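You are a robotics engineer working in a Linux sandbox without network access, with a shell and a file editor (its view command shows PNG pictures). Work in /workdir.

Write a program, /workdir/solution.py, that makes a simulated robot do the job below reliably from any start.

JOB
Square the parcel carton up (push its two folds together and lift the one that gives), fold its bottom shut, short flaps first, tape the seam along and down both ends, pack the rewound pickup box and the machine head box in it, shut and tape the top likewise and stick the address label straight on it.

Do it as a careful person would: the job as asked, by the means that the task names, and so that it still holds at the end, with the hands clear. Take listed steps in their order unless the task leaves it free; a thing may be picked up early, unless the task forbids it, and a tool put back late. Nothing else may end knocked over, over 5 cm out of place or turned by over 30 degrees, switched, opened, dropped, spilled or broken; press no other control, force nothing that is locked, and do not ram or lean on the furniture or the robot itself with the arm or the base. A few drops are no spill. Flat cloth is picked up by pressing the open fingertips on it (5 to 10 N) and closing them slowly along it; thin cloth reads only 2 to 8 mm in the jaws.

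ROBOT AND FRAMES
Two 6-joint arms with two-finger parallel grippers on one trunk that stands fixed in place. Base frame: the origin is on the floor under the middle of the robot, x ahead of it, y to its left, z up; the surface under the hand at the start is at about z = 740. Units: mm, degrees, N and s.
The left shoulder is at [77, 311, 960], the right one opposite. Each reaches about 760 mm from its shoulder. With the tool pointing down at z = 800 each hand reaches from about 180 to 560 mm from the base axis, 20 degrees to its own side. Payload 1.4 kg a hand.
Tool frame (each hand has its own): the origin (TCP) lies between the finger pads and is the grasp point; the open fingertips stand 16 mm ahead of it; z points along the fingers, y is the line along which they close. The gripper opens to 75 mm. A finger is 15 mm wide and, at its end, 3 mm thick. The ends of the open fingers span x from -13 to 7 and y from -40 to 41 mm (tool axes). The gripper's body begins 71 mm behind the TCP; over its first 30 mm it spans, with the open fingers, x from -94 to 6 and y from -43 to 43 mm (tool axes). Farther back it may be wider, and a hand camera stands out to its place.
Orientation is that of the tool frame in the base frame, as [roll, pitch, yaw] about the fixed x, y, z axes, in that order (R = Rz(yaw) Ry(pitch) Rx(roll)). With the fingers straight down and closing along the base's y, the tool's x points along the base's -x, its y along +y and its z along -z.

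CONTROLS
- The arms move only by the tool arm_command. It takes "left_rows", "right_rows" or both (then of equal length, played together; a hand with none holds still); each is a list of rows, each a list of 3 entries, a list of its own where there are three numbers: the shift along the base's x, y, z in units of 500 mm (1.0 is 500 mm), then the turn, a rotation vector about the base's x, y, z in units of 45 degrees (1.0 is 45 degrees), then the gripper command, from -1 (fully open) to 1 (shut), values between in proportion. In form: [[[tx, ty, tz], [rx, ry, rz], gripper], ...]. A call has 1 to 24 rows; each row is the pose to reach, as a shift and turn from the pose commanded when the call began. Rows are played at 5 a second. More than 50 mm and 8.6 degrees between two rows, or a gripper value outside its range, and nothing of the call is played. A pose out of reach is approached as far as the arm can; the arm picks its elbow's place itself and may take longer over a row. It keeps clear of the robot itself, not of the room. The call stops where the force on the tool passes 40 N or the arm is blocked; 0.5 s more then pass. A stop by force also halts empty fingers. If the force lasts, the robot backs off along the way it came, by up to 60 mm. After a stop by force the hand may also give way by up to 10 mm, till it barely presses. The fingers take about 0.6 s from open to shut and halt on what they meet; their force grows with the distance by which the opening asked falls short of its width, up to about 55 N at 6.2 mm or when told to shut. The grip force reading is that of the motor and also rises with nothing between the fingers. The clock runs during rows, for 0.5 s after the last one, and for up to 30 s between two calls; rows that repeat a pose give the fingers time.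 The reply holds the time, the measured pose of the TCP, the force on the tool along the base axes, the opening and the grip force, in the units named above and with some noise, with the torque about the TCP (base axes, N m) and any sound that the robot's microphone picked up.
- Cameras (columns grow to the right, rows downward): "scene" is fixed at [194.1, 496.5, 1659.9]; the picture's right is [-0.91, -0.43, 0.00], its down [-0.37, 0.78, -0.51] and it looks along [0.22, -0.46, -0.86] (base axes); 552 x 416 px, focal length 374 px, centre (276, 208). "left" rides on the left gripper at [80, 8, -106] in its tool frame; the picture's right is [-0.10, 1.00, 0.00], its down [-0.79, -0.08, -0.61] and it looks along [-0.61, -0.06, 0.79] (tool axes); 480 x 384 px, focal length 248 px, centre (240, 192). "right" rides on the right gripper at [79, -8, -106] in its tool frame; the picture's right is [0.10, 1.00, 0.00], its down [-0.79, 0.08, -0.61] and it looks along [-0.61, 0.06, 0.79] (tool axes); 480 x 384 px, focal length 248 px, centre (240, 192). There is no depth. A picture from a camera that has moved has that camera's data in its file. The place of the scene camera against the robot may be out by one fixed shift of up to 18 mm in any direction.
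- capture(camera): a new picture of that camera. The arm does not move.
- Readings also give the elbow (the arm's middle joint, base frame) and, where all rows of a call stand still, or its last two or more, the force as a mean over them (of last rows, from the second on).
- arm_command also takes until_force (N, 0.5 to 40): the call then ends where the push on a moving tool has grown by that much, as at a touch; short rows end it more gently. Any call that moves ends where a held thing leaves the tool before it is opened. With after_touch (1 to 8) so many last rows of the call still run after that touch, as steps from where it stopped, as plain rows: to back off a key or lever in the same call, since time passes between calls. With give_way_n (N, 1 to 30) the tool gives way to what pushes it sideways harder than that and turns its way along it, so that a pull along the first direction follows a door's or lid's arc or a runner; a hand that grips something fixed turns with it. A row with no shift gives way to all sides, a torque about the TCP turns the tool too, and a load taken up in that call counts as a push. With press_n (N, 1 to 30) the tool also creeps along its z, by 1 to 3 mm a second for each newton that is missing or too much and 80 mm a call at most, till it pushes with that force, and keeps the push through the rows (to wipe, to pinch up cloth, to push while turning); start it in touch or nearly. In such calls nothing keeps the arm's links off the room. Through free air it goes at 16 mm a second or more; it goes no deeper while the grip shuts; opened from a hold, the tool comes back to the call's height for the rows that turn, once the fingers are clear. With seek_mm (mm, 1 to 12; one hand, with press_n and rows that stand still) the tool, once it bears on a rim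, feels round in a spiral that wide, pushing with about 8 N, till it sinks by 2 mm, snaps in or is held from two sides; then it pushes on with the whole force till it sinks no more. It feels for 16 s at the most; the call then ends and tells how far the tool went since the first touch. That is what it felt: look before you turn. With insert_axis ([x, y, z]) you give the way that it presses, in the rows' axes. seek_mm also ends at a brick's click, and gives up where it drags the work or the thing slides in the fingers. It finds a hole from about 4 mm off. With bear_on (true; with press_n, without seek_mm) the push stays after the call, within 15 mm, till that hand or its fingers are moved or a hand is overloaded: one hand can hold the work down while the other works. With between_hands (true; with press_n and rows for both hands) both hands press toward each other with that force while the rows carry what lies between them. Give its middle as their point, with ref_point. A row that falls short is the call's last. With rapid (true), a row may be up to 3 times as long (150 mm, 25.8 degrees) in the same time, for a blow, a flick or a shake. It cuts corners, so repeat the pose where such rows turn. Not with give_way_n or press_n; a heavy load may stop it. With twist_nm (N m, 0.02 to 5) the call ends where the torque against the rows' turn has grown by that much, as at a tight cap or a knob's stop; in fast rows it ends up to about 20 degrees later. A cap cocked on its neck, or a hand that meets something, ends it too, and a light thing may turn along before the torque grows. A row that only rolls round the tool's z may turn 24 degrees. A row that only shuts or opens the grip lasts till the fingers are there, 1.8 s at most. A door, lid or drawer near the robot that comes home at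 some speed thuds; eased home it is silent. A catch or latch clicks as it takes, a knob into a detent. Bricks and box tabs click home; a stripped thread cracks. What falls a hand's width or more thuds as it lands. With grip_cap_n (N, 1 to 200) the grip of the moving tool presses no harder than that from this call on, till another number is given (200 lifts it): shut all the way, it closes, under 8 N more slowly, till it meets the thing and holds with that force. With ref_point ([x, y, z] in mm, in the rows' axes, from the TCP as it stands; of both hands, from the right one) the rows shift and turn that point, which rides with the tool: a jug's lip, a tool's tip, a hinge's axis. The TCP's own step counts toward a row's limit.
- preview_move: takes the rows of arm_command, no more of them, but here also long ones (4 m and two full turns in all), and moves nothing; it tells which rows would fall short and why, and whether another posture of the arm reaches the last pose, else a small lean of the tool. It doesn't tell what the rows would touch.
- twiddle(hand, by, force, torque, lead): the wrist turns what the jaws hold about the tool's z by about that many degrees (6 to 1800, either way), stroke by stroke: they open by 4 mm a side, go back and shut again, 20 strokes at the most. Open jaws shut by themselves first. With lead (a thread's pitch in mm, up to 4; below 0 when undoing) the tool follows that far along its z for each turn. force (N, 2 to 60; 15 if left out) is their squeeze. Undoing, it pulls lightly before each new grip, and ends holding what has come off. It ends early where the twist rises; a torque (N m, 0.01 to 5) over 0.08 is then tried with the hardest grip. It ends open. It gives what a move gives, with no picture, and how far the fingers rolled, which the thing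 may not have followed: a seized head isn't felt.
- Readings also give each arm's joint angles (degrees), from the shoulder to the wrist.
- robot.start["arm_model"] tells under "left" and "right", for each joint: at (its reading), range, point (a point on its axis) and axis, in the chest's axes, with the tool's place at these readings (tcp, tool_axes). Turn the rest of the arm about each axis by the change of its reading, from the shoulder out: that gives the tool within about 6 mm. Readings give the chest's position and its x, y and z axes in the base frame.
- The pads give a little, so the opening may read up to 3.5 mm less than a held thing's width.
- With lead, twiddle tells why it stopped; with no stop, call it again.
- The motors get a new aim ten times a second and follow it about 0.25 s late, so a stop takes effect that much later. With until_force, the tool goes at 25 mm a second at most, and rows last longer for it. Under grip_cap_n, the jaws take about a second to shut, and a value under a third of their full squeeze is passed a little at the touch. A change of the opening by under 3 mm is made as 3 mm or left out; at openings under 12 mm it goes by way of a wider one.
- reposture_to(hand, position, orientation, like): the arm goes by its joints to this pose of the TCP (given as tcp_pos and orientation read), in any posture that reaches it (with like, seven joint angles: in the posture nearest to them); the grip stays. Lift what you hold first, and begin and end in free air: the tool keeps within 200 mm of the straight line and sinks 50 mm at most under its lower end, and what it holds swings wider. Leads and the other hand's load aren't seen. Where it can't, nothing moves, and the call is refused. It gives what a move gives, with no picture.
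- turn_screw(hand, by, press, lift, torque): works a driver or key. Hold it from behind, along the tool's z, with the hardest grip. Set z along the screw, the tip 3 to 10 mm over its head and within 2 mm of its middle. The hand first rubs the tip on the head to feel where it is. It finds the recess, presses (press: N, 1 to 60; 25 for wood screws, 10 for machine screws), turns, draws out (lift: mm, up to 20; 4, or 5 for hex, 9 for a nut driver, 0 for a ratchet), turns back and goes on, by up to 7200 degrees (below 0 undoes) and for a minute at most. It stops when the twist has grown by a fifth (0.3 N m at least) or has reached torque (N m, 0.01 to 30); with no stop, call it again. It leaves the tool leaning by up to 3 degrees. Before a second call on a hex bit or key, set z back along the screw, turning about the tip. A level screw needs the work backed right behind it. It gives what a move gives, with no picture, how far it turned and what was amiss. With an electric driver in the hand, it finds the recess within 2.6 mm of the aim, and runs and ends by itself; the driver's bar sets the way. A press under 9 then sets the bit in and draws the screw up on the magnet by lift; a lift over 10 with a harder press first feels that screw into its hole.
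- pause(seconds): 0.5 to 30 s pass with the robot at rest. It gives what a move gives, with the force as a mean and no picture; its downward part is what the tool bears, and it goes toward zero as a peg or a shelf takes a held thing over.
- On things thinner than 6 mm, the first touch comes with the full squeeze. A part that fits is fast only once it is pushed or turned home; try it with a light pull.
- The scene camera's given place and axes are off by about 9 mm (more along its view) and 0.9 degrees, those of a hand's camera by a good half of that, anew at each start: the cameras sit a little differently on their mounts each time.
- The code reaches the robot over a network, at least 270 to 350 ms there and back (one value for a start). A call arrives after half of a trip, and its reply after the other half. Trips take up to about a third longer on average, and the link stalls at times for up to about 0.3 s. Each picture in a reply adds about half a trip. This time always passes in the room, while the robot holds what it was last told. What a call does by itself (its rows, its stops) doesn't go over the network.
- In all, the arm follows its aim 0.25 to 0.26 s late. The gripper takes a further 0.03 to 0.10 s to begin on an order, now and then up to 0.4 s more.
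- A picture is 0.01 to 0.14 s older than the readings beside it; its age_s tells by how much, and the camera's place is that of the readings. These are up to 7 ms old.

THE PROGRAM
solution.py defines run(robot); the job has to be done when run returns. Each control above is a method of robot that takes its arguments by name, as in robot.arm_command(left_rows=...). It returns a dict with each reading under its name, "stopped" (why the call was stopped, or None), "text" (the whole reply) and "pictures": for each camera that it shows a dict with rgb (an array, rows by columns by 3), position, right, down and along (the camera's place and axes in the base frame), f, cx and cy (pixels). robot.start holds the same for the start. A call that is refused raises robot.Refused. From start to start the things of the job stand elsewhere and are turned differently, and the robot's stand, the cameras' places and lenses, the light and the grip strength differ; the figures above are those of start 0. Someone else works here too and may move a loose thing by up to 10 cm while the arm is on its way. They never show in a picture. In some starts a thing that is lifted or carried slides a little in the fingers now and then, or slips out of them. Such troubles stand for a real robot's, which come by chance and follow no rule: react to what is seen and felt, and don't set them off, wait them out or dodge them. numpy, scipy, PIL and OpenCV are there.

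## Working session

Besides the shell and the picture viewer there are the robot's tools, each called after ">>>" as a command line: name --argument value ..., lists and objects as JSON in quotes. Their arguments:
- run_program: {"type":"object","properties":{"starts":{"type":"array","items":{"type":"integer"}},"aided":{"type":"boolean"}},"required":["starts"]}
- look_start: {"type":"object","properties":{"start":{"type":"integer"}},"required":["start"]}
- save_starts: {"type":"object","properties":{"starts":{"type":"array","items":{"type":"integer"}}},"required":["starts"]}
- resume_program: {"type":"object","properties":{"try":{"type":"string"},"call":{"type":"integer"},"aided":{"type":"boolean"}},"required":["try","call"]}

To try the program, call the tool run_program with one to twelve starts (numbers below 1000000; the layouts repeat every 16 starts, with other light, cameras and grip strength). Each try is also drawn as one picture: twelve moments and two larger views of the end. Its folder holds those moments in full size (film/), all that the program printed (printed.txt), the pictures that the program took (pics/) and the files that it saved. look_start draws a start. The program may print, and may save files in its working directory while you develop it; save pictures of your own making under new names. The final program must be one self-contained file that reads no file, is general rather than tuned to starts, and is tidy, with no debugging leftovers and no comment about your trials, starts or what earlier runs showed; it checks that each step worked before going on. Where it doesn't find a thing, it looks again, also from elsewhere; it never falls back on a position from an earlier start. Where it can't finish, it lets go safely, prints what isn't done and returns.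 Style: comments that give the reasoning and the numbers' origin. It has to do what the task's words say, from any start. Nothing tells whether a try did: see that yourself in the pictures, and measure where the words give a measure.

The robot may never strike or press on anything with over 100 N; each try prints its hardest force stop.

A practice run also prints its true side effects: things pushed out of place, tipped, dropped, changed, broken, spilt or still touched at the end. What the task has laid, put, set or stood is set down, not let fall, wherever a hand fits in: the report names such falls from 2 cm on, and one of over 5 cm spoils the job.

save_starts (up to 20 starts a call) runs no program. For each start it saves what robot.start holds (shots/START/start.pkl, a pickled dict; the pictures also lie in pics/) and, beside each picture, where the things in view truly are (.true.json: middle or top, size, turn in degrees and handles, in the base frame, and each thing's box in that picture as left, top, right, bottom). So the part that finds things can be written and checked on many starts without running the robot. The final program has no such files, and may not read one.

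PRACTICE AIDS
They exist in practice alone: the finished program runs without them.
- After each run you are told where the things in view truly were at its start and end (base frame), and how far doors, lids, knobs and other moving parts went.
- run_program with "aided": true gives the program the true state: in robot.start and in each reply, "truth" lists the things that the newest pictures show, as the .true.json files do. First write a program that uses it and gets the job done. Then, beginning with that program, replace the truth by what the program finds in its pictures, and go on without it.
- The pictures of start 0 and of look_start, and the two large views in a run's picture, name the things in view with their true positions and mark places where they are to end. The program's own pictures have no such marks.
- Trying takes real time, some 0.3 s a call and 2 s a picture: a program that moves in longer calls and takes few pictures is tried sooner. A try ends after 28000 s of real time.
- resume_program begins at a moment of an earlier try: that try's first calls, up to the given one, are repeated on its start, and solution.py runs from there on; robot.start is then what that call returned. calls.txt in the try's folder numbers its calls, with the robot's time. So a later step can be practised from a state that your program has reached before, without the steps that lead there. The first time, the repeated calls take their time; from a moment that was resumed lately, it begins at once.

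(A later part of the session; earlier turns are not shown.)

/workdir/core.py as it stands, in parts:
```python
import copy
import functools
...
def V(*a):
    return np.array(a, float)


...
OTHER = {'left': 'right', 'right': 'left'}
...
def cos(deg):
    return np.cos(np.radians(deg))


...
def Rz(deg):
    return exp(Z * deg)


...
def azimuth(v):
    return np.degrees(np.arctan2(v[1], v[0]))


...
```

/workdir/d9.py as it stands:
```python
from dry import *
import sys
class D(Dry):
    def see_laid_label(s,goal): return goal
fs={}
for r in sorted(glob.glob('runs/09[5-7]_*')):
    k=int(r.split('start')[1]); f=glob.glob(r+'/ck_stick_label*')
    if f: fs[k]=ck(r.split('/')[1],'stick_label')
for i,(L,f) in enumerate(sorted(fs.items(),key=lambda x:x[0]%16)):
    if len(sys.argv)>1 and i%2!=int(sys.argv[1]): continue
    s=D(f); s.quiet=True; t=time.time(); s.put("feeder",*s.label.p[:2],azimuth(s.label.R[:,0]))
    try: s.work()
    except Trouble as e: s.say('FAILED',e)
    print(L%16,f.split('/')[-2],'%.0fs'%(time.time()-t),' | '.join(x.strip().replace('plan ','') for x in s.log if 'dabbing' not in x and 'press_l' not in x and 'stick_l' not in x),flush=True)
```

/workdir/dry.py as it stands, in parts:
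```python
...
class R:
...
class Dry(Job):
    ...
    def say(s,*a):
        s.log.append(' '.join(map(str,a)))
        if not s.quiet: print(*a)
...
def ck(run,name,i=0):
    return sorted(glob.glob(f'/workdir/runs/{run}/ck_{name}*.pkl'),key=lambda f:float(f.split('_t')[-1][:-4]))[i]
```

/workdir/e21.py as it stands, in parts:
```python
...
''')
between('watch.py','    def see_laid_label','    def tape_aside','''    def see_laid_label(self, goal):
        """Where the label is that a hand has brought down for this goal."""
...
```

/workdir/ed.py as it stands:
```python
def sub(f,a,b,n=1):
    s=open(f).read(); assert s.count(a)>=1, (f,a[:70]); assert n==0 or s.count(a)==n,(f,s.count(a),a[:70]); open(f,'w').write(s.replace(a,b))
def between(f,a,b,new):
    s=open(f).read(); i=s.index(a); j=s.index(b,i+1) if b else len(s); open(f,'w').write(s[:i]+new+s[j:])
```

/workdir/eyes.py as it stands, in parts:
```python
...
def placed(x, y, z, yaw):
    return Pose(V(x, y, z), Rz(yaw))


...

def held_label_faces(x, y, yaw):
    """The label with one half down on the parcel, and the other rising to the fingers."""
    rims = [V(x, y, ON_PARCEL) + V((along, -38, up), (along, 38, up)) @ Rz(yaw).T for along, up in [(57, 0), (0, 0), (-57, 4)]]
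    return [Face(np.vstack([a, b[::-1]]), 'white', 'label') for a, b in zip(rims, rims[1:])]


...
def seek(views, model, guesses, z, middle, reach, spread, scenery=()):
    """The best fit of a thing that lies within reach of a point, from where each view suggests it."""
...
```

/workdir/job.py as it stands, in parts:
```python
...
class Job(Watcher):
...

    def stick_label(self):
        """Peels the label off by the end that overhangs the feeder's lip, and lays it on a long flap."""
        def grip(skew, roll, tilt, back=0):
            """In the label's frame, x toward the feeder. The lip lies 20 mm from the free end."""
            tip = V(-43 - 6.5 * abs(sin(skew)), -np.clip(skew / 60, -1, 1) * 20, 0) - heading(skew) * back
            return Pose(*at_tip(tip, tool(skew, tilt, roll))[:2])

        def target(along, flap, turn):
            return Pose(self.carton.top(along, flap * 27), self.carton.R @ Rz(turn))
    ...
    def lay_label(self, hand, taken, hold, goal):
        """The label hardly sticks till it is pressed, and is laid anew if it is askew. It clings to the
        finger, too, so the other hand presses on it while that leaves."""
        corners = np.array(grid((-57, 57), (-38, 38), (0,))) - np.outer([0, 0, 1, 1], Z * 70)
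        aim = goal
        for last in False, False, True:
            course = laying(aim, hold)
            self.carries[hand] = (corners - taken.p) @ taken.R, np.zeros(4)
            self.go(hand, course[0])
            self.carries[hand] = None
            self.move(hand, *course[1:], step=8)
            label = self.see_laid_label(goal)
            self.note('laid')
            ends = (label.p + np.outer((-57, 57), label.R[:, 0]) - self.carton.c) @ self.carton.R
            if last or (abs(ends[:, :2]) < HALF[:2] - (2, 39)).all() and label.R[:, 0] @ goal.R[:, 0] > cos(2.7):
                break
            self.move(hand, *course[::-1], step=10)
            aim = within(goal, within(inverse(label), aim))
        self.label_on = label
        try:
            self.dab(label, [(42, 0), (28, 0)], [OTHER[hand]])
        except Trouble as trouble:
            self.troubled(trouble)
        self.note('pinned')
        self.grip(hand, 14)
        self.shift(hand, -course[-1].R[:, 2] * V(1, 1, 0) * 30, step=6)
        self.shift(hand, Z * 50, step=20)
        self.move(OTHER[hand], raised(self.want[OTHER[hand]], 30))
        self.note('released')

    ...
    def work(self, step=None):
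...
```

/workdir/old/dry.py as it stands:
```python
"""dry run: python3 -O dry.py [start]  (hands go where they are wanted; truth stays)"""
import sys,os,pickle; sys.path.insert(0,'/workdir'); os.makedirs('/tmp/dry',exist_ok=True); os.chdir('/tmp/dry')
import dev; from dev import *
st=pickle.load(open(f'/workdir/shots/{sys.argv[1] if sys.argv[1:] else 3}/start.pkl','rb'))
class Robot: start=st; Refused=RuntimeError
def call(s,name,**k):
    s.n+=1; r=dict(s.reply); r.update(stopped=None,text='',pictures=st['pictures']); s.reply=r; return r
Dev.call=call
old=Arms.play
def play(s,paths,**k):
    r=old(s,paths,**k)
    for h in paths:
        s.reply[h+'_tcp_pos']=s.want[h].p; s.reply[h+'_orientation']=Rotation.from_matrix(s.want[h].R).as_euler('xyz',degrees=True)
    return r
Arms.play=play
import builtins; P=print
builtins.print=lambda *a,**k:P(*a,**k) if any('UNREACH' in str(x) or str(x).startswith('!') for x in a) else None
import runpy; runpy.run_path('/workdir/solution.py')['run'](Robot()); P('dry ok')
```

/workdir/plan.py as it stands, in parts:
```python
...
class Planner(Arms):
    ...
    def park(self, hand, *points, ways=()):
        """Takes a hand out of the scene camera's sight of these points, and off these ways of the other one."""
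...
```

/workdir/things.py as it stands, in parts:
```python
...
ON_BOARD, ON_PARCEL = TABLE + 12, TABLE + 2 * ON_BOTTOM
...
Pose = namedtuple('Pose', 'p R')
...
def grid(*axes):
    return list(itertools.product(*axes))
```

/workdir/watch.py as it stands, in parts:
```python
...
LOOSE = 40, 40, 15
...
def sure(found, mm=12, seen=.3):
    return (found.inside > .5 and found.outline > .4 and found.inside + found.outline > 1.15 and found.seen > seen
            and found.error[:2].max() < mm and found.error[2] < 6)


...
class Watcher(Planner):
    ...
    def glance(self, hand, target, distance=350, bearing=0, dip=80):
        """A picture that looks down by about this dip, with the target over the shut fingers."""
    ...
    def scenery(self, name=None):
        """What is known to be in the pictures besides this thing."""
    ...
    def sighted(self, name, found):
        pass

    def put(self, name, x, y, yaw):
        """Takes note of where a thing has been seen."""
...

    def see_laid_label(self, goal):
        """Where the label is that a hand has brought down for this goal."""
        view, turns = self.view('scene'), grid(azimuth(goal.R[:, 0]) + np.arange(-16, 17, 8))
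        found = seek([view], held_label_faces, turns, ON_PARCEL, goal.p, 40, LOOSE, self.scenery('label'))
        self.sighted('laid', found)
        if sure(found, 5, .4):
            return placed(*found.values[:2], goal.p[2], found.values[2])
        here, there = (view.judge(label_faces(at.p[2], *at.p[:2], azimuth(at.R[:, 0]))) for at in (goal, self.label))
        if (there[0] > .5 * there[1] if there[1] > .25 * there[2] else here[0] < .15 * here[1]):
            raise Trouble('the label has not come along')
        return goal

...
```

```bash
cd /workdir && export OMP_NUM_THREADS=1 && sed -e "s/if 'dabbing' not in x and/if/" d9.py > d12.py && nproc && (timeout 500 python d12.py 0 > v/d12a.txt 2>&1 & timeout 500 python d12.py 1 > v/d12b.txt 2>&1; wait) ; cat v/d12a.txt v/d12b.txt | grep -o "^[0-9]* [0-9a-z_]* [0-9]*s\|dabbing[^|]*\|FAILED.*\|Error.*" | tr '\n' ' ' | sed 's/ \([0-9]* 09\)/\n\1/g' | cut -c1-200
```

```text
1
1 097_start129 4s dabbing (60, 15, 0) 47  dabbing (-60, 15, 0) 47 
3 097_start131 2s dabbing (30, 15, 0) 46  dabbing (-30, 15, 0) 47 
5 097_start133 3s dabbing (-60, 15, -90) 46  dabbing (60, 15, 0) 47 
9 097_start137 2s dabbing (30, 15, 0) 47  dabbing (30, 15, 0) 47 
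12 097_start140 2s dabbing (-60, 30, -90) 33  dabbing (-60, 15, 0) 47 
14 097_start142 5s dabbing (30, 15, 0) 47  dabbing (60, 15, 0) 47 
2 097_start130 5s dabbing (30, 15, 0) 47  dabbing (60, 15, 0) 47 
4 097_start132 5s dabbing (30, 15, 0) 47  dabbing (60, 15, 0) 47 
8 097_start136 2s dabbing (30, 15, 0) 47  dabbing (30, 15, 0) 47 
10 097_start138 5s dabbing (60, 15, 90) 46  dabbing (-30, 15, 0) 47 
13 097_start141 2s dabbing (60, 15, 0) 47  dabbing (30, 15, 0) 47  
```

```bash
cd /workdir && cat shim.py && sed -n 1,200p aided.py | cut -c1-220
```

```text
import os, sys
os.environ['OMP_NUM_THREADS'] = '1'
sys.path.insert(0, '/workdir')
from aided import *
def run(robot): main(robot)
"""dev: the job with logs, checkpoints and recorded pictures; the truth, if given, is only compared"""
import os, pickle, glob, time, json, traceback, re
from job import *
from vs import true_places, true_carton
np.set_printoptions(precision=0, suppress=True, linewidth=220)
def I(v): return '['+' '.join(f'{x:.0f}' for x in v)+']'
class Stop(BaseException): pass
class Shadow(Job):
    said={}; n=0; clock=0; step='survey'; until=None; t0=0
    def __init__(s,robot):
        s.truth={t['name']:t for t in robot.start.get('truth') or []}; s.seen={}; super().__init__(robot)
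    def call(s,name,**k):
        s.n+=1; r=super().call(name,**k); s.clock=r.get('time',s.clock)
        for t in r.get('truth') or []: s.truth[t['name']]=t; s.seen[t['name']]=s.n
        if name=='arm_command':
            x=[l for l in r['text'].split('\n') if not l.startswith(('left_','right_','chest','time','left joints','right joints','stops so far'))]
            if len(x)==1 and set(re.findall(r'\w+',x[0]))=={'heard','rip'}: s.rip=True
            elif x or r['stopped']: s.say(f'  #{s.n} !',' '.join(x)[:200] or r['stopped'])
        if name=='capture':
            cam=k['camera']; d=dict(pic=r['pictures'][cam],cam=cam,tag=s.__dict__.pop('tag','view'),step=s.step,n=s.n,pose={h:s.pose(h) for h in HANDS},reading={h:s.reading(h) for h in HANDS},opening={h:s.opening(h) for 
               state=copy.deepcopy({k:v for k,v in s.__dict__.items() if k not in('robot','reply','truth','seen','said')}))
            os.makedirs('rec',exist_ok=True); pickle.dump(d,open(f'rec/{s.n:04d}.pkl','wb'))
        return r
    def say(s,*a):
        with open('log.txt','a') as f: print(*a,file=f)
    def brief(s):
        T=s.truth; t=T.get('parcel carton',{})
        a=' '.join(f"{n[14]}{n.split()[3][0].upper()}={x['now']:.0f}" for n,x in sorted(T.items()) if n.startswith('parcel carton ') and 'now' in x and not n.endswith(('back wall','right wall')) and abs(x['now'])>2.5)
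        i=T.get('parcel carton inside',{})
        a+=' RIP'*s.__dict__.pop('rip',False)
        return f"{a} in{I(i.get('top',[]))} y{i.get('yaw',0):.0f} t{t.get('tilt',0):.0f}"
    def note(s,tag,*more):
        word=tag.split()[0]; fresh=word in s.shots and s.truth
        for c in s.shots.get(word,()) if fresh else (): s.tag=tag; s.call('capture',camera=c)
        s.say(f"#{s.n} t{s.reply['time']:.0f} {tag}",*[I(m) if isinstance(m,np.ndarray) else m for m in more],*[f"{h[0]}:e{I(s.error(h)[0])}F{I(s.exerted(h))}o{s.opening(h):.0f}" for h in HANDS if s.want[h] is not s.said
    shots={k:('scene',) for k in('flattened','latched','folded','shut','hanging','lifted','laid','over','peeled','released','pinned')}
    def planned(s,hand,path,option,score):
        if path.__name__!='parking' or score<8: s.say('   plan',hand,path.__name__,tuple(x if isinstance(x,str) else int(x) for x in option if not isinstance(x,Pose)),round(score))
        super().planned(hand,path,option,score)
    def sighted(s,name,f):
        T={n:t for n,t in s.truth.items() if s.seen.get(n,0)>s.n-4}; e=''
        try:
            if name in('laid','label'):
                L=s.truth['address label']; e='err'+I(V(*(f.values[:2]-L['centre'][:2]),wrap(f.values[2]-L['yaw'],90)))+f" z{L['foot_top_z']} askew {wrap(L['yaw']-s.truth['parcel carton']['yaw'],90):.0f}"
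            elif name=='tape':
                g=s.truth['red tape gun']; c=np.array(g['centre'],float); d=np.array(g['handles'][0])-c; H=s.held_gun(); G=exp(np.degrees(cross(unit(H.R@V(-89,-17,0)),unit(d))))@H.R
                t=true_carton(s.truth,s.carton); e='true %.0f'%((c+G@V(142,-51.5,0)-H.p-V(*(t[:2]-s.carton.c[:2]),0))@H.R[:,2])
            else:
                t=true_carton(T,s.postures()[0][0]) if name=='carton' and s.fix is not None else true_places(T)[name]
                e=f.values-t; e[2]=wrap(e[2],180); e='err'+I(e if name!='carton' or f.values[4:].any() and abs(f.values[4:]).max()>1 else e[:4])
        except Exception: pass
        if s.fix is not None or not sure(f,20): s.say(f"   see #{s.n} {name} {len(f.views)}v {I(f.values)} {e} o{f.outline:.2f} i{f.inside:.2f} s{f.seen:.2f}"+(f" e{f.error[:2].max():.0f}" if f.error[:2].max()>3 else '')
    def begin(s,step):
        s.step=step[0].__name__+''.join(' '+a.split()[0] for a in step[1:] if isinstance(a,str))+str(s.taped+1)
        d=dict(s.__dict__); d.pop('robot'); d['reply']={k:v for k,v in s.reply.items() if k!='pictures'}; d['next']=(step[0].__name__,*step[1:])
        pickle.dump(d,open(f"ck_{s.step.replace(' ','_')}_{s.n}_t{s.clock:.2f}.pkl",'wb'))
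        s.say(f"== {s.step} call {s.n} t{s.reply['time']:.0f} real {time.time()-s.t0:.0f} |",s.brief())
        if s.step==s.until or time.time()-s.t0>3300 or s.setbacks>4: s.say('CUT'); raise Stop
    def troubled(s,t):
        tb=[f'{x.name}:{x.lineno}' for x in traceback.extract_tb(t.__traceback__)[1:] if x.name not in('play','move','move_both')]
        s.say('  TROUBLE',str(t)[:110],'@',' '.join(tb))
def main(robot,cls=Shadow,**attrs):
    resumed=robot.start.get('time',1)>=.01; b=cls.__new__(cls) if resumed else cls(robot); first=None
    if resumed:
        k=os.getcwd().split('_')[-1]; T=robot.start['time']; f=min(sorted(glob.glob(f"/workdir/runs/*_{k}/ck_*.pkl"),key=os.path.getmtime)[::-1],key=lambda f:round(abs(float(f.split('_t')[-1][:-4])-T),2))
        Job.__init__(b,robot); ck=pickle.load(open(f,'rb')); ck.setdefault('checked',ck['taped']); b.__dict__.update(ck); b.robot=robot; b.until=None; first=(getattr(b,b.next[0]),*b.next[1:]); b.say('resumed',f)
    b.__dict__.update(attrs); b.t0=time.time()
    try:
        if not resumed:
            b.survey(); b.choose_spot(); b.say('spot',I(b.spot),'edge',round(b.edge))
            try:
                P=true_places(b.truth); b.say('survey err',*[f"{n.split()[0]}{I(V(*(b.whereabouts(n).p[:2]-P[n][:2]),wrap(azimuth(b.whereabouts(n).R[:,0])-P[n][2],180)))}" for n in P if n not in('board','leaflet')])
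            except Exception: pass
        b.work(first); b.say('DONE t',b.reply['time'],b.brief()); print('done')
    except Stop: pass
    except Exception as e:
        b.say('FAILED',traceback.format_exc()[-500:] if not isinstance(e,Trouble) else e); print('failed in',b.step)
    b.say('bias',*[np.round(b.bias[h][:9],1).tolist() for h in HANDS])
    return b
```

```bash
cd /workdir && sed -n 30,60p build.py; cat dry.py | cut -c1-200 | head -90; grep -n "ON_PARCEL\b" things.py | head -3
```

```text
one('self.planned(hand, ease, (*grip, aslant), score)',"insist(hand, score, f'taking the {name}')")
one('self.planned(hand, best_place, (*place.p, azimuth(place.R[:, 0]), *grip), score)',"insist(hand, score, f'fetching the {name}')")
s=re.sub(r'\n    def exerted\(.*?\n\n\n','\n\n',s,count=1,flags=re.S)
one('def work(self, step=None):','def work(self):'); one('step or self.next_step()','self.next_step()')
one('self.begin(step)',"""print(f"{self.reply['time']:.0f} s:", key[0].replace('_', ' '), *key[3:])""")
s=s.replace('self.troubled(trouble)',"print(f'    {type(trouble).__name__}: {trouble}')")
open('solution.py','w').write(s)
compile(s,'solution.py','exec'); print(len(s.split('\n')),'lines')

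import ast,builtins
t=ast.parse(s); defined={m.name for n in ast.walk(t) if isinstance(n,ast.ClassDef) for m in n.body if isinstance(m,ast.FunctionDef)}|{x.attr for x in ast.walk(t) if isinstance(x,ast.Attribute) and isinstance(x.ctx,ast.Store)}
print('undefined attrs',{x.attr for x in ast.walk(t) if isinstance(x,ast.Attribute) and isinstance(x.value,ast.Name) and x.value.id in('self','job')}-defined)
names={x.id for x in ast.walk(t) if isinstance(x,ast.Name) and isinstance(x.ctx,ast.Store)}|{x.name for x in ast.walk(t) if isinstance(x,(ast.FunctionDef,ast.ClassDef,ast.alias,ast.ExceptHandler))}|{x.asname for x in ast.walk(t) if isinstance(x,ast.alias)}|{x.arg for x in ast.walk(t) if isinstance(x,ast.arg)}|set(dir(builtins))
print('undefined names',{x.id for x in ast.walk(t) if isinstance(x,ast.Name)}-names)
"""dev: runs steps from a checkpoint on an ideal robot with ideal sight (planning only)"""
import pickle,glob,sys,time,traceback
import vs
from job import *
np.set_printoptions(precision=0, suppress=True, linewidth=220)
def I(v): return '['+' '.join(f'{x:.0f}' for x in v)+']'
class R:
    class Refused(Exception): pass
    start={'pictures':{}}
class Dry(Job):
    quiet=False
    def __init__(s,f):
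        ck=pickle.load(open(f,'rb')) if isinstance(f,str) else f
        s.robot=R; s.defaults(); s.__dict__.update(ck); s.bias={h:np.zeros(15) for h in HANDS}; s.log=[]; s.width=dict.fromkeys(HANDS); s.floor=None; s.rowsn=0
    def defaults(s):
        r=type('r',(),{'start':{'pictures':{},**{h+'_orientation':[180,0,180] for h in HANDS},**{h+'_tcp_pos':[300,300*(1 if h=='left' else -1),970] for h in HANDS}}})
        s.__dict__.update(Job(r).__dict__); s.robot=R
    def say(s,*a):
        s.log.append(' '.join(map(str,a)))
        if not s.quiet: print(*a)
    def pose(s,h):
        p=s.want[h].p.copy()
        if s.floor is not None and s.held[h]: p[2]=max(p[2],s.floor)
        return p,s.want[h].R
    reading=pose
    def opening(s,h): return s.width[h] if s.want[h].opening<(s.width[h] or 0) else s.want[h].opening
    def play(s,paths):
        for h,rows in paths.items():
            for w in rows:
                s.want[h]=w=fill(s.want[h],w); s.rowsn+=1
                m=ik(h,w.p,w.R)[1]
                if m<0: s.say('   !! margin',h,round(m,1)); break
    def reaches(s,*a,**k): return True
    def look_at(s,*a,**k): return 0
    def find(s,name,hands=HANDS,reach=130):
        middle = middle_of(name, s.whereabouts(name))
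        for hand in hands: s.park(hand, middle, *[middle + V(x, y, 50) for x in (-90, 90) for y in (-110, 110)])
        s.allow_for_carton(); s.lost.discard(name)
    def check_packed(s,name): s.goods[name]=s.goods[name]._replace(p=s.carton.at(0,s.beside*1.25,0)); s.count_packed(name); s.find('carton')
    def grip_on_box(s,h,n,hold): return hold
    def take_box(s,hand,name,grip): s.width[hand]=GOODS[name][1]; super().take_box(hand,name,grip)
    def take_gun(s,grip): s.width['right']=22; super().take_gun(grip)
    def put_box(s,hand,course,*a):
        s.floor=within(course[-1],s.hold).p[2]; super().put_box(hand,course,*a); s.floor=None; s.width[hand]=None
    def note(s,*a): pass
    def begin(s,step): s.say('==',step[0].__name__,*[a for a in step[1:] if isinstance(a,(str,int))])
    def troubled(s,t): s.say('  TROUBLE',t,' '.join(f'{x.name}:{x.lineno}' for x in traceback.extract_tb(t.__traceback__)[1:]))
    def planned(s,hand,path,option,score):
        if path.__name__!='parking' or score<8: s.say('   plan',hand,path.__name__,tuple(x if isinstance(x,str) else int(x) for x in option if not isinstance(x,Pose)),round(score))
        super().planned(hand,path,option,score)
def ck(run,name,i=0):
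    return sorted(glob.glob(f'/workdir/runs/{run}/ck_{name}*.pkl'),key=lambda f:float(f.split('_t')[-1][:-4]))[i]
12:ON_BOARD, ON_PARCEL = TABLE + 12, TABLE + 2 * ON_BOTTOM
```

```bash
cd /workdir && export OMP_NUM_THREADS=1 && python - <<'E'
from ed import *
sub('eyes.py','''def held_label_faces(x, y, yaw):
    """The label with one half down on the parcel, and the other rising to the fingers."""
    rims = [V(x, y, ON_PARCEL) + V((along, -38, up), (along, 38, up)) @ Rz(yaw).T for along, up in [(57, 0), (0, 0), (-57, 4)]]''',
'''def held_label_faces(x, y, yaw, lifted):
    """The label with one half down on the parcel, and the other rising to the fingers."""
    rims = [V(x, y, ON_PARCEL) + V((along, -38, up), (along, 38, up)) @ Rz(yaw).T for along, up in [(57, 0), (0, 0), (-57, lifted)]]''')
sub('watch.py','''    def see_laid_label(self, goal):
        """Where the label is that a hand has brought down for this goal."""
        view, turns = self.view('scene'), grid(azimuth(goal.R[:, 0]) + np.arange(-16, 17, 8))
        found = seek([view], held_label_faces, turns, ON_PARCEL, goal.p, 40, LOOSE, self.scenery('label'))
        self.sighted('laid', found)
        if sure(found, 5, .4):
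            return placed(*found.values[:2], goal.p[2], found.values[2])
''','''    def see_laid_label(self, hand, goal):
        """Where the label is that this hand has brought down for this goal. To the scene camera, which
        looks aslant, a lifted end is like a turned one, so the other hand looks from above as well."""
        view, turns = self.view('scene'), grid(azimuth(goal.R[:, 0]) + np.arange(-16, 17, 8), (5,))
        choices = [[view]]
        with contextlib.suppress(Trouble):
            choices.insert(0, [view, self.glance(OTHER[hand], goal.p, 310)])
        for views in choices:
            found = seek(views, held_label_faces, turns, ON_PARCEL, goal.p, 40, (*LOOSE, 5), self.scenery('label'))
            self.sighted('laid', found)
            if sure(found, 5, .4):
                return placed(*found.values[:2], goal.p[2], found.values[2])
''')
sub('job.py','label = self.see_laid_label(goal)','label = self.see_laid_label(hand, goal)')
sub('job.py','''> cos(2.7):
                break
''','''> cos(2.5):
                break
            self.park(OTHER[hand], goal.p, ways=course)
''')
E
sed -n 1,16p core.py; sed -i 's/^import copy$/import contextlib\nimport copy/' core.py; sed -n 1,8p core.py
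cat > d12.py <<'E'
from dry import *
import sys
class D(Dry):
    k=0
    def view(s,*a): return None
    def see_laid_label(s,hand,goal):
        s.glance(OTHER[hand], goal.p, 310); s.k+=1
        return goal if s.k>1 else Pose(goal.p,goal.R@Rz(4))
fs={}
for r in sorted(glob.glob('runs/09[5-7]_*')):
    k=int(r.split('start')[1]); f=glob.glob(r+'/ck_stick_label*')
    if f: fs[k]=ck(r.split('/')[1],'stick_label')
for i,(L,f) in enumerate(sorted(fs.items(),key=lambda x:x[0]%16)):
    s=D(f); s.quiet=True; t=time.time(); s.put("feeder",*s.label.p[:2],azimuth(s.label.R[:,0]))
    try: s.work()
    except Trouble as e: s.say('FAILED',e)
    print(L%16,f.split('/')[-2],'%.0fs'%(time.time()-t),' | '.join(x.strip().replace('plan ','') for x in s.log if any(w in x for w in('viewing','TROUBLE','FAILED','!!','parking'))),flush=True)
E
python d12.py
```

```text
import copy
import functools
import itertools
import re
from collections import Counter, namedtuple

import cv2
import numpy as np
from scipy.linalg import block_diag
from scipy.optimize import least_squares
from scipy.sparse.csgraph import dijkstra
from scipy.spatial.transform import Rotation


# ---------------------------------------------------------------- geometry

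import contextlib
import copy
import functools
import itertools
import re
from collections import Counter, namedtuple

import cv2
1 097_start129 4s right viewing (0, 80, 310, 300) 29 | right viewing (0, 80, 310, 300) 29
2 097_start130 5s right viewing (0, 80, 310, 45) 29 | right viewing (0, 80, 310, 45) 29
3 097_start131 2s right viewing (0, 80, 310, 60) 34 | right viewing (0, 80, 310, 60) 34
4 097_start132 5s right viewing (0, 80, 310, 300) 31 | right viewing (0, 80, 310, 300) 31
5 097_start133 3s left viewing (0, 80, 310, 300) 27 | left viewing (0, 80, 310, 300) 27
8 097_start136 2s right viewing (0, 80, 310, 60) 36 | right viewing (0, 80, 310, 60) 36
9 097_start137 2s right viewing (0, 80, 310, 60) 36 | right viewing (0, 80, 310, 60) 36
10 097_start138 5s right viewing (0, 80, 310, 60) 35 | right viewing (0, 80, 310, 60) 35
12 097_start140 2s left viewing (0, 70, 310, 300) 22 | left viewing (0, 70, 310, 300) 22
13 097_start141 3s right viewing (0, 80, 310, 60) 35 | right viewing (0, 80, 310, 60) 35
14 097_start142 5s right viewing (0, 80, 310, 300) 30 | right viewing (0, 80, 310, 300) 30
```

```bash
cd /workdir && cp shim.py solution.py
```

```text
(no output)
```

>>> run_program --starts '[179,184,185,190,176,177,180,181,186,188,189,191]' --aided true

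```text
start 179: the program ran to its end; ended at 1390 s after 642 calls; force stops 0; side effects: none; picture: runs/100_start179/film.png
truly, at the start (base frame, mm): parcel carton middle [375.0, -42.0, 742.0], turned -99.0 degrees; rewound pickup box middle [441.0, 300.0, 772.0], turned 10.0 degrees; parcel carton inside top [331.0, -35.0, 818.0], turned -99.0 degrees; machine head box middle [458.0, 211.0, 769.0], turned 10.0 degrees; address label middle [602.0, 283.0, 827.0], turned -80.0 degrees; parcel carton left bottom flap middle [297.0, 6.0, 748.0], turned to 0.0 degrees (shut 90.0, open 0.0); parcel carton front bottom flap middle [288.0, -28.0, 742.0], turned to 0.0 degrees (shut 90.0, open 0.0); parcel carton left wall middle [381.0, -7.0, 748.0], turned to 2.0 degrees (shut 90.0, open 0.0); parcel carton back bottom flap middle [264.0, -176.0, 751.0], turned to 0.0 degrees (shut 90.0, open 0.0); parcel carton back wall middle [352.0, -190.0, 751.0], turned to 178.0 degrees (shut 90.0, open 0.0); parcel carton left top flap middle [465.0, -20.0, 748.0], turned to 0.0 degrees (shut 90.0, open 0.0); parcel carton front top flap middle [463.0, -56.0, 742.0], turned to 0.0 degrees (shut 90.0, open 0.0); olive work board middle [536.0, 271.0, 746.0], turned -80.0 degrees; parcel carton back top flap middle [439.0, -204.0, 751.0], turned to 0.0 degrees (shut 90.0, open 0.0); label feeder middle [628.0, 288.0, 789.0], turned -80.0 degrees
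truly, at the end (base frame, mm): address label middle [378.0, -110.0, 845.0], turned -146.0 degrees; red tape gun middle [432.0, -450.0, 769.0], turned -23.0 degrees; parcel carton right top flap middle [394.0, -185.0, 839.0], turned to 89.7 degrees (shut 90.0, open 0.0); parcel carton back top flap middle [321.0, -145.0, 843.0], turned to 89.9 degrees (shut 90.0, open 0.0); polishing cloth middle [447.0, -730.0, 758.0], its own corners [[380.0, -666.0, 741.0], [352.0, -746.0, 763.0], [502.0, -726.0, 741.0], [471.0, -624.0, 741.0]], 25% lying open; parcel carton front top flap middle [385.0, -102.0, 843.0], turned to 90.0 degrees (shut 90.0, open 0.0); olive work board middle [536.0, 271.0, 746.0], turned -80.0 degrees; parcel carton left top flap middle [312.0, -62.0, 839.0], turned to 89.7 degrees (shut 90.0, open 0.0); label feeder middle [628.0, 288.0, 789.0], turned -80.0 degrees; parcel carton left wall middle [291.0, -30.0, 792.0], turned to 89.6 degrees (shut 90.0, open 0.0)
truly, parts that move: parcel carton left bottom flap turns from 90 (shut) to 0 (open) degrees: 0 at the start, 0 to 134.3 on the way, 89.7 at the end; parcel carton front bottom flap turns from 90 (shut) to 0 (open) degrees: 0 at the start, -1.5 to 90.3 on the way, 90 at the end; parcel carton left wall turns from 90 (shut) to 0 (open) degrees: 2 at the start, 2 to 135 on the way, 89.6 at the end; parcel carton back bottom flap turns from 90 (shut) to 0 (open) degrees: 0 at the start, -12.1 to 90.3 on the way, 90 at the end; parcel carton back wall turns from 90 (shut) to 0 (open) degrees: 178 at the start, 45 to 178 on the way, 90.4 at the end; parcel carton left top flap turns from 90 (shut) to 0 (open) degrees: 0 at the start, 0 to 128.9 on the way, 89.7 at the end; parcel carton front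 top flap turns from 90 (shut) to 0 (open) degrees: 0 at the start, -19.4 to 90.3 on the way, 90 at the end; parcel carton back top flap turns from 90 (shut) to 0 (open) degrees: 0 at the start, -1 to 90.3 on the way, 89.9 at the end
done

start 184: the program ran to its end; ended at 1610 s after 726 calls; force stops 0; side effects: none; picture: runs/100_start184/film.png
truly, at the start (base frame, mm): rewound pickup box middle [594.0, 130.0, 772.0], turned 28.0 degrees; parcel carton inside top [512.0, -234.0, 818.0], turned -112.0 degrees; machine head box middle [635.0, 50.0, 769.0], turned 28.0 degrees; address label middle [752.0, 162.0, 827.0], turned -62.0 degrees; parcel carton front bottom flap middle [471.0, -217.0, 742.0], turned to 0.0 degrees (shut 90.0, open 0.0); parcel carton left bottom flap middle [488.0, -186.0, 748.0], turned to 0.0 degrees (shut 90.0, open 0.0); parcel carton back bottom flap middle [415.0, -356.0, 751.0], turned to 0.0 degrees (shut 90.0, open 0.0); parcel carton left wall middle [567.0, -218.0, 748.0], turned to 2.0 degrees (shut 90.0, open 0.0); parcel carton back wall middle [497.0, -389.0, 751.0], turned to 178.0 degrees (shut 90.0, open 0.0); parcel carton left top flap middle [645.0, -250.0, 748.0], turned to 0.0 degrees (shut 90.0, open 0.0); parcel carton front top flap middle [636.0, -284.0, 742.0], turned to 0.0 degrees (shut 90.0, open 0.0); parcel carton back top flap middle [580.0, -423.0, 751.0], turned to 0.0 degrees (shut 90.0, open 0.0)
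truly, at the end (base frame, mm): address label middle [431.0, -108.0, 845.0], turned -141.0 degrees; red tape gun middle [586.0, -591.0, 769.0], turned 0.0 degrees; polishing cloth middle [596.0, -830.0, 758.0], its own corners [[530.0, -766.0, 741.0], [501.0, -846.0, 763.0], [652.0, -826.0, 741.0], [621.0, -724.0, 741.0]], 25% lying open; parcel carton left wall middle [359.0, -71.0, 792.0], turned to 89.7 degrees (shut 90.0, open 0.0); parcel carton right top flap middle [480.0, -212.0, 839.0], turned to 89.7 degrees (shut 90.0, open 0.0); parcel carton left top flap middle [384.0, -100.0, 839.0], turned to 89.7 degrees (shut 90.0, open 0.0); parcel carton back wall middle [374.0, -206.0, 792.0], turned to 90.3 degrees (shut 90.0, open 0.0); parcel carton back top flap middle [403.0, -181.0, 843.0], turned to 89.8 degrees (shut 90.0, open 0.0); parcel carton front top flap middle [461.0, -130.0, 843.0], turned to 90.0 degrees (shut 90.0, open 0.0)
truly, parts that move: parcel carton front bottom flap turns from 90 (shut) to 0 (open) degrees: 0 at the start, -1.5 to 90.3 on the way, 90 at the end; parcel carton left bottom flap turns from 90 (shut) to 0 (open) degrees: 0 at the start, 0 to 131.8 on the way, 89.7 at the end; parcel carton back bottom flap turns from 90 (shut) to 0 (open) degrees: 0 at the start, -16 to 90.3 on the way, 90 at the end; parcel carton left wall turns from 90 (shut) to 0 (open) degrees: 2 at the start, 2 to 135 on the way, 89.7 at the end; parcel carton back wall turns from 90 (shut) to 0 (open) degrees: 178 at the start, 45 to 178 on the way, 90.3 at the end; parcel carton left top flap turns from 90 (shut) to 0 (open) degrees: 0 at the start, -0.9 to 129.2 on the way, 89.7 at the end; parcel carton front top flap turns from 90 (shut) to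 0 (open) degrees: 0 at the start, -10.2 to 90.1 on the way, 90 at the end; parcel carton back top flap turns from 90 (shut) to 0 (open) degrees: 0 at the start, -6.1 to 90.3 on the way, 89.8 at the end
done

start 185: the program ran to its end; ended at 1298 s after 613 calls; force stops 0; side effects: none; picture: runs/100_start185/film.png
truly, at the start (base frame, mm): parcel carton middle [551.0, -177.0, 742.0], turned -94.0 degrees; rewound pickup box middle [479.0, 205.0, 772.0], turned -15.0 degrees; parcel carton inside top [506.0, -174.0, 818.0], turned -94.0 degrees; machine head box middle [455.0, 118.0, 769.0], turned -15.0 degrees; address label middle [617.0, 120.0, 827.0], turned -105.0 degrees; parcel carton front bottom flap middle [462.0, -171.0, 742.0], turned to 0.0 degrees (shut 90.0, open 0.0); parcel carton left bottom flap middle [468.0, -136.0, 748.0], turned to 0.0 degrees (shut 90.0, open 0.0); parcel carton back bottom flap middle [452.0, -320.0, 751.0], turned to 0.0 degrees (shut 90.0, open 0.0); parcel carton left wall middle [553.0, -142.0, 748.0], turned to 2.0 degrees (shut 90.0, open 0.0); parcel carton back wall middle [541.0, -326.0, 751.0], turned to 178.0 degrees (shut 90.0, open 0.0); parcel carton left top flap middle [638.0, -147.0, 748.0], turned to 0.0 degrees (shut 90.0, open 0.0); parcel carton front top flap middle [639.0, -183.0, 742.0], turned to 0.0 degrees (shut 90.0, open 0.0)
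truly, at the end (base frame, mm): parcel carton middle [466.0, -68.0, 792.0], turned -47.0 degrees; address label middle [406.0, -155.0, 845.0], turned -138.0 degrees; red tape gun middle [576.0, -532.0, 769.0], turned 0.0 degrees; polishing cloth middle [596.0, -780.0, 758.0], its own corners [[530.0, -716.0, 741.0], [501.0, -796.0, 763.0], [652.0, -776.0, 741.0], [621.0, -674.0, 741.0]], 25% lying open; parcel carton right top flap middle [460.0, -175.0, 839.0], turned to 89.8 degrees (shut 90.0, open 0.0); olive work board middle [552.0, 138.0, 746.0], turned -105.0 degrees; parcel carton left wall middle [334.0, -39.0, 792.0], turned to 89.4 degrees (shut 90.0, open 0.0); parcel carton left top flap middle [360.0, -67.0, 839.0], turned to 89.8 degrees (shut 90.0, open 0.0); parcel carton back top flap middle [382.0, -148.0, 843.0], turned to 90.0 degrees (shut 90.0, open 0.0); label feeder middle [642.0, 114.0, 789.0], turned -105.0 degrees; parcel carton front top flap middle [438.0, -94.0, 843.0], turned to 90.1 degrees (shut 90.0, open 0.0)
truly, parts that move: parcel carton front bottom flap turns from 90 (shut) to 0 (open) degrees: 0 at the start, -1.5 to 90.3 on the way, 90 at the end; parcel carton left bottom flap turns from 90 (shut) to 0 (open) degrees: 0 at the start, -0.1 to 134.8 on the way, 89.7 at the end; parcel carton back bottom flap turns from 90 (shut) to 0 (open) degrees: 0 at the start, -15.2 to 90.3 on the way, 90 at the end; parcel carton left wall turns from 90 (shut) to 0 (open) degrees: 2 at the start, 2 to 135 on the way, 89.4 at the end; parcel carton back wall turns from 90 (shut) to 0 (open) degrees: 178 at the start, 45 to 178 on the way, 90.6 at the end; parcel carton left top flap turns from 90 (shut) to 0 (open) degrees: 0 at the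 start, 0 to 130.4 on the way, 89.8 at the end; parcel carton front top flap turns from 90 (shut) to 0 (open) degrees: 0 at the start, -11.3 to 90.3 on the way, 90.1 at the end; parcel carton back top flap turns from 90 (shut) to 0 (open) degrees: 0 at the start, -6.1 to 90.3 on the way, 90 at the end
done

start 190: the program ran to its end; ended at 1323 s after 629 calls; force stops 0; side effects: none; picture: runs/100_start190/film.png
truly, at the start (base frame, mm): rewound pickup box middle [482.0, 269.0, 772.0], turned -91.0 degrees; parcel carton inside top [366.0, -146.0, 818.0], turned -106.0 degrees; machine head box middle [393.0, 271.0, 769.0], turned -91.0 degrees; address label middle [435.0, 115.0, 827.0], turned 179.0 degrees; parcel carton left bottom flap middle [337.0, -101.0, 748.0], turned to 0.0 degrees (shut 90.0, open 0.0); parcel carton front bottom flap middle [323.0, -134.0, 742.0], turned to 0.0 degrees (shut 90.0, open 0.0); parcel carton left wall middle [418.0, -125.0, 748.0], turned to 2.0 degrees (shut 90.0, open 0.0); parcel carton back bottom flap middle [282.0, -278.0, 751.0], turned to 0.0 degrees (shut 90.0, open 0.0); parcel carton back wall middle [367.0, -302.0, 751.0], turned to 178.0 degrees (shut 90.0, open 0.0); parcel carton left top flap middle [500.0, -148.0, 748.0], turned to 0.0 degrees (shut 90.0, open 0.0); parcel carton front top flap middle [494.0, -183.0, 742.0], turned to 0.0 degrees (shut 90.0, open 0.0); label feeder middle [434.0, 89.0, 789.0], turned 179.0 degrees; parcel carton back top flap middle [452.0, -327.0, 751.0], turned to 0.0 degrees (shut 90.0, open 0.0); olive work board middle [436.0, 182.0, 746.0], turned 179.0 degrees
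truly, at the end (base frame, mm): parcel carton middle [412.0, -111.0, 792.0], turned -59.0 degrees; address label middle [378.0, -157.0, 845.0], turned -150.0 degrees; red tape gun middle [478.0, -524.0, 769.0], turned 4.0 degrees; polishing cloth middle [496.0, -780.0, 758.0], its own corners [[430.0, -716.0, 741.0], [401.0, -796.0, 763.0], [552.0, -776.0, 741.0], [521.0, -674.0, 741.0]], 25% lying open; olive work board middle [436.0, 182.0, 746.0], turned 179.0 degrees; label feeder middle [434.0, 89.0, 789.0], turned 179.0 degrees; parcel carton right top flap middle [384.0, -214.0, 839.0], turned to 89.7 degrees (shut 90.0, open 0.0); parcel carton back top flap middle [313.0, -171.0, 843.0], turned to 90.0 degrees (shut 90.0, open 0.0); parcel carton left wall middle [289.0, -55.0, 792.0], turned to 89.4 degrees (shut 90.0, open 0.0); parcel carton front top flap middle [379.0, -130.0, 843.0], turned to 90.0 degrees (shut 90.0, open 0.0); parcel carton left top flap middle [309.0, -87.0, 839.0], turned to 89.7 degrees (shut 90.0, open 0.0)
truly, parts that move: parcel carton left bottom flap turns from 90 (shut) to 0 (open) degrees: 0 at the start, 0 to 134.2 on the way, 89.7 at the end; parcel carton front bottom flap turns from 90 (shut) to 0 (open) degrees: 0 at the start, -1.5 to 90.3 on the way, 90 at the end; parcel carton left wall turns from 90 (shut) to 0 (open) degrees: 2 at the start, 2 to 135 on the way, 89.4 at the end; parcel carton back bottom flap turns from 90 (shut) to 0 (open) degrees: 0 at the start, -22.7 to 90.3 on the way, 90 at the end; parcel carton back wall turns from 90 (shut) to 0 (open) degrees: 178 at the start, 45 to 178 on the way, 90.6 at the end; parcel carton left top flap turns from 90 (shut) to 0 (open) degrees: 0 at the start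, 0 to 128 on the way, 89.7 at the end; parcel carton front top flap turns from 90 (shut) to 0 (open) degrees: 0 at the start, -15 to 90.3 on the way, 90 at the end; parcel carton back top flap turns from 90 (shut) to 0 (open) degrees: 0 at the start, -5.7 to 90.3 on the way, 90 at the end
done

start 176: the program ran to its end; ended at 1529 s after 694 calls; force stops 0; side effects: none; picture: runs/100_start176/film.png
truly, at the start (base frame, mm): parcel carton middle [520.0, -142.0, 742.0], turned -108.0 degrees; rewound pickup box middle [609.0, 105.0, 772.0], turned -174.0 degrees; parcel carton inside top [478.0, -128.0, 818.0], turned -108.0 degrees; machine head box middle [600.0, 194.0, 769.0], turned -174.0 degrees; address label middle [450.0, 134.0, 827.0], turned 96.0 degrees; parcel carton front bottom flap middle [435.0, -114.0, 742.0], turned to 0.0 degrees (shut 90.0, open 0.0); parcel carton left bottom flap middle [450.0, -82.0, 748.0], turned to 0.0 degrees (shut 90.0, open 0.0); parcel carton back bottom flap middle [389.0, -257.0, 751.0], turned to 0.0 degrees (shut 90.0, open 0.0); parcel carton left wall middle [531.0, -108.0, 748.0], turned to 2.0 degrees (shut 90.0, open 0.0); parcel carton back wall middle [474.0, -284.0, 751.0], turned to 178.0 degrees (shut 90.0, open 0.0); label feeder middle [424.0, 132.0, 789.0], turned 96.0 degrees; parcel carton left top flap middle [612.0, -134.0, 748.0], turned to 0.0 degrees (shut 90.0, open 0.0); parcel carton front top flap middle [605.0, -169.0, 742.0], turned to 0.0 degrees (shut 90.0, open 0.0); parcel carton back top flap middle [558.0, -311.0, 751.0], turned to 0.0 degrees (shut 90.0, open 0.0); olive work board middle [517.0, 141.0, 746.0], turned 96.0 degrees
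truly, at the end (base frame, mm): parcel carton middle [543.0, -153.0, 792.0], turned -104.0 degrees; address label middle [496.0, -134.0, 845.0], turned 168.0 degrees; red tape gun middle [523.0, -530.0, 769.0], turned 0.0 degrees; polishing cloth middle [546.0, -780.0, 758.0], its own corners [[480.0, -716.0, 741.0], [451.0, -796.0, 763.0], [602.0, -776.0, 741.0], [571.0, -674.0, 741.0]], 25% lying open; label feeder middle [424.0, 132.0, 789.0], turned 96.0 degrees; parcel carton right wall middle [441.0, -243.0, 792.0], turned to 89.6 degrees (shut 90.0, open 0.0); parcel carton right top flap middle [450.0, -206.0, 839.0], turned to 89.7 degrees (shut 90.0, open 0.0); olive work board middle [517.0, 141.0, 746.0], turned 96.0 degrees; parcel carton front top flap middle [506.0, -144.0, 843.0], turned to 90.0 degrees (shut 90.0, open 0.0); parcel carton back top flap middle [431.0, -126.0, 843.0], turned to 89.7 degrees (shut 90.0, open 0.0); parcel carton left wall middle [495.0, -26.0, 792.0], turned to 89.6 degrees (shut 90.0, open 0.0); parcel carton left top flap middle [486.0, -63.0, 839.0], turned to 89.7 degrees (shut 90.0, open 0.0); parcel carton back wall middle [394.0, -116.0, 792.0], turned to 90.4 degrees (shut 90.0, open 0.0)
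truly, parts that move: parcel carton front bottom flap turns from 90 (shut) to 0 (open) degrees: 0 at the start, -1.5 to 90.3 on the way, 90 at the end; parcel carton left bottom flap turns from 90 (shut) to 0 (open) degrees: 0 at the start, 0 to 134.1 on the way, 89.7 at the end; parcel carton back bottom flap turns from 90 (shut) to 0 (open) degrees: 0 at the start, -14.8 to 90.3 on the way, 90 at the end; parcel carton left wall turns from 90 (shut) to 0 (open) degrees: 2 at the start, 2 to 135 on the way, 89.6 at the end; parcel carton back wall turns from 90 (shut) to 0 (open) degrees: 178 at the start, 45 to 178 on the way, 90.4 at the end; parcel carton left top flap turns from 90 (shut) to 0 (open) degrees: 0 at the start, -0.5 to 131.6 on the way, 89.7 at the end; parcel carton front top flap turns from 90 (shut) to 0 (open) degrees: 0 at the start, -12.2 to 90.3 on the way, 90 at the end; parcel carton back top flap turns from 90 (shut) to 0 (open) degrees: 0 at the start, -6 to 90.3 on the way, 89.7 at the end
done

start 177: the program ran to its end; ended at 1791 s after 824 calls; force stops 0; side effects: none; picture: runs/100_start177/film.png
truly, at the start (base frame, mm): parcel carton middle [400.0, -218.0, 742.0], turned -83.0 degrees; rewound pickup box middle [526.0, 109.0, 772.0], turned -144.0 degrees; parcel carton inside top [356.0, -224.0, 818.0], turned -83.0 degrees; machine head box middle [473.0, 182.0, 769.0], turned -144.0 degrees; address label middle [374.0, 55.0, 827.0], turned 126.0 degrees; parcel carton left bottom flap middle [311.0, -195.0, 748.0], turned to 0.0 degrees (shut 90.0, open 0.0); parcel carton front bottom flap middle [312.0, -230.0, 742.0], turned to 0.0 degrees (shut 90.0, open 0.0); parcel carton left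 wall middle [395.0, -184.0, 748.0], turned to 2.0 degrees (shut 90.0, open 0.0); parcel carton back bottom flap middle [331.0, -379.0, 751.0], turned to 0.0 degrees (shut 90.0, open 0.0); parcel carton back wall middle [419.0, -367.0, 751.0], turned to 178.0 degrees (shut 90.0, open 0.0); parcel carton left top flap middle [480.0, -173.0, 748.0], turned to 0.0 degrees (shut 90.0, open 0.0); parcel carton front top flap middle [488.0, -207.0, 742.0], turned to 0.0 degrees (shut 90.0, open 0.0); parcel carton back top flap middle [507.0, -356.0, 751.0], turned to 0.0 degrees (shut 90.0, open 0.0); label feeder middle [353.0, 40.0, 789.0], turned 126.0 degrees; olive work board middle [428.0, 94.0, 746.0], turned 126.0 degrees; red tape gun middle [430.0, -627.0, 769.0], turned 23.0 degrees
truly, at the end (base frame, mm): parcel carton middle [415.0, -222.0, 792.0], turned -65.0 degrees; address label middle [373.0, -247.0, 845.0], turned -156.0 degrees; red tape gun middle [429.0, -628.0, 769.0], turned 23.0 degrees; polishing cloth middle [447.0, -880.0, 758.0], its own corners [[380.0, -816.0, 741.0], [352.0, -896.0, 763.0], [502.0, -876.0, 741.0], [471.0, -774.0, 741.0]], 25% lying open; parcel carton right wall middle [394.0, -357.0, 792.0], turned to 89.5 degrees (shut 90.0, open 0.0); label feeder middle [352.0, 40.0, 789.0], turned 126.0 degrees; olive work board middle [428.0, 94.0, 746.0], turned 126.0 degrees; parcel carton right top flap middle [378.0, -322.0, 839.0], turned to 89.7 degrees (shut 90.0, open 0.0); parcel carton back wall middle [277.0, -289.0, 792.0], turned to 90.5 degrees (shut 90.0, open 0.0); parcel carton back top flap middle [311.0, -273.0, 843.0], turned to 89.9 degrees (shut 90.0, open 0.0); parcel carton back bottom flap middle [311.0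, -273.0, 742.0], turned to 90.0 degrees (shut 90.0, open 0.0); parcel carton front top flap middle [381.0, -239.0, 843.0], turned to 90.0 degrees (shut 90.0, open 0.0)
truly, parts that move: parcel carton left bottom flap turns from 90 (shut) to 0 (open) degrees: 0 at the start, 0 to 135.1 on the way, 89.7 at the end; parcel carton front bottom flap turns from 90 (shut) to 0 (open) degrees: 0 at the start, -1.5 to 90.3 on the way, 90 at the end; parcel carton left wall turns from 90 (shut) to 0 (open) degrees: 2 at the start, 2 to 135 on the way, 89.5 at the end; parcel carton back bottom flap turns from 90 (shut) to 0 (open) degrees: 0 at the start, -36.5 to 90.3 on the way, 90 at the end; parcel carton back wall turns from 90 (shut) to 0 (open) degrees: 178 at the start, 45 to 178 on the way, 90.5 at the end; parcel carton left top flap turns from 90 (shut) to 0 (open) degrees: 0 at the start, 0 to 130.5 on the way, 89.7 at the end; parcel carton front top flap turns from 90 (shut) to 0 (open) degrees: 0 at the start, -16.4 to 90.3 on the way, 90 at the end; parcel carton back top flap turns from 90 (shut) to 0 (open) degrees: 0 at the start, -3.7 to 90.3 on the way, 89.9 at the end
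done

start 180: the program ran to its end; ended at 1366 s after 646 calls; force stops 0; side effects: none; picture: runs/100_start180/film.png
truly, at the start (base frame, mm): parcel carton middle [458.0, -96.0, 742.0], turned -78.0 degrees; rewound pickup box middle [414.0, 144.0, 772.0], turned 111.0 degrees; parcel carton inside top [414.0, -105.0, 818.0], turned -78.0 degrees; machine head box middle [498.0, 176.0, 769.0], turned 111.0 degrees; address label middle [401.0, 305.0, 827.0], turned 21.0 degrees; parcel carton left bottom flap middle [368.0, -79.0, 748.0], turned to 0.0 degrees (shut 90.0, open 0.0); parcel carton front bottom flap middle [371.0, -114.0, 742.0], turned to 0.0 degrees (shut 90.0, open 0.0); olive work board middle [425.0, 242.0, 746.0], turned 21.0 degrees; parcel carton left wall middle [451.0, -62.0, 748.0], turned to 2.0 degrees (shut 90.0, open 0.0); label feeder middle [392.0, 329.0, 789.0], turned 21.0 degrees; parcel carton back bottom flap middle [401.0, -261.0, 751.0], turned to 0.0 degrees (shut 90.0, open 0.0); parcel carton back wall middle [488.0, -243.0, 751.0], turned to 178.0 degrees (shut 90.0, open 0.0); parcel carton left top flap middle [534.0, -44.0, 748.0], turned to 0.0 degrees (shut 90.0, open 0.0); parcel carton front top flap middle [545.0, -78.0, 742.0], turned to 0.0 degrees (shut 90.0, open 0.0); parcel carton back top flap middle [575.0, -225.0, 751.0], turned to 0.0 degrees (shut 90.0, open 0.0); red tape gun middle [441.0, -420.0, 769.0], turned -7.0 degrees
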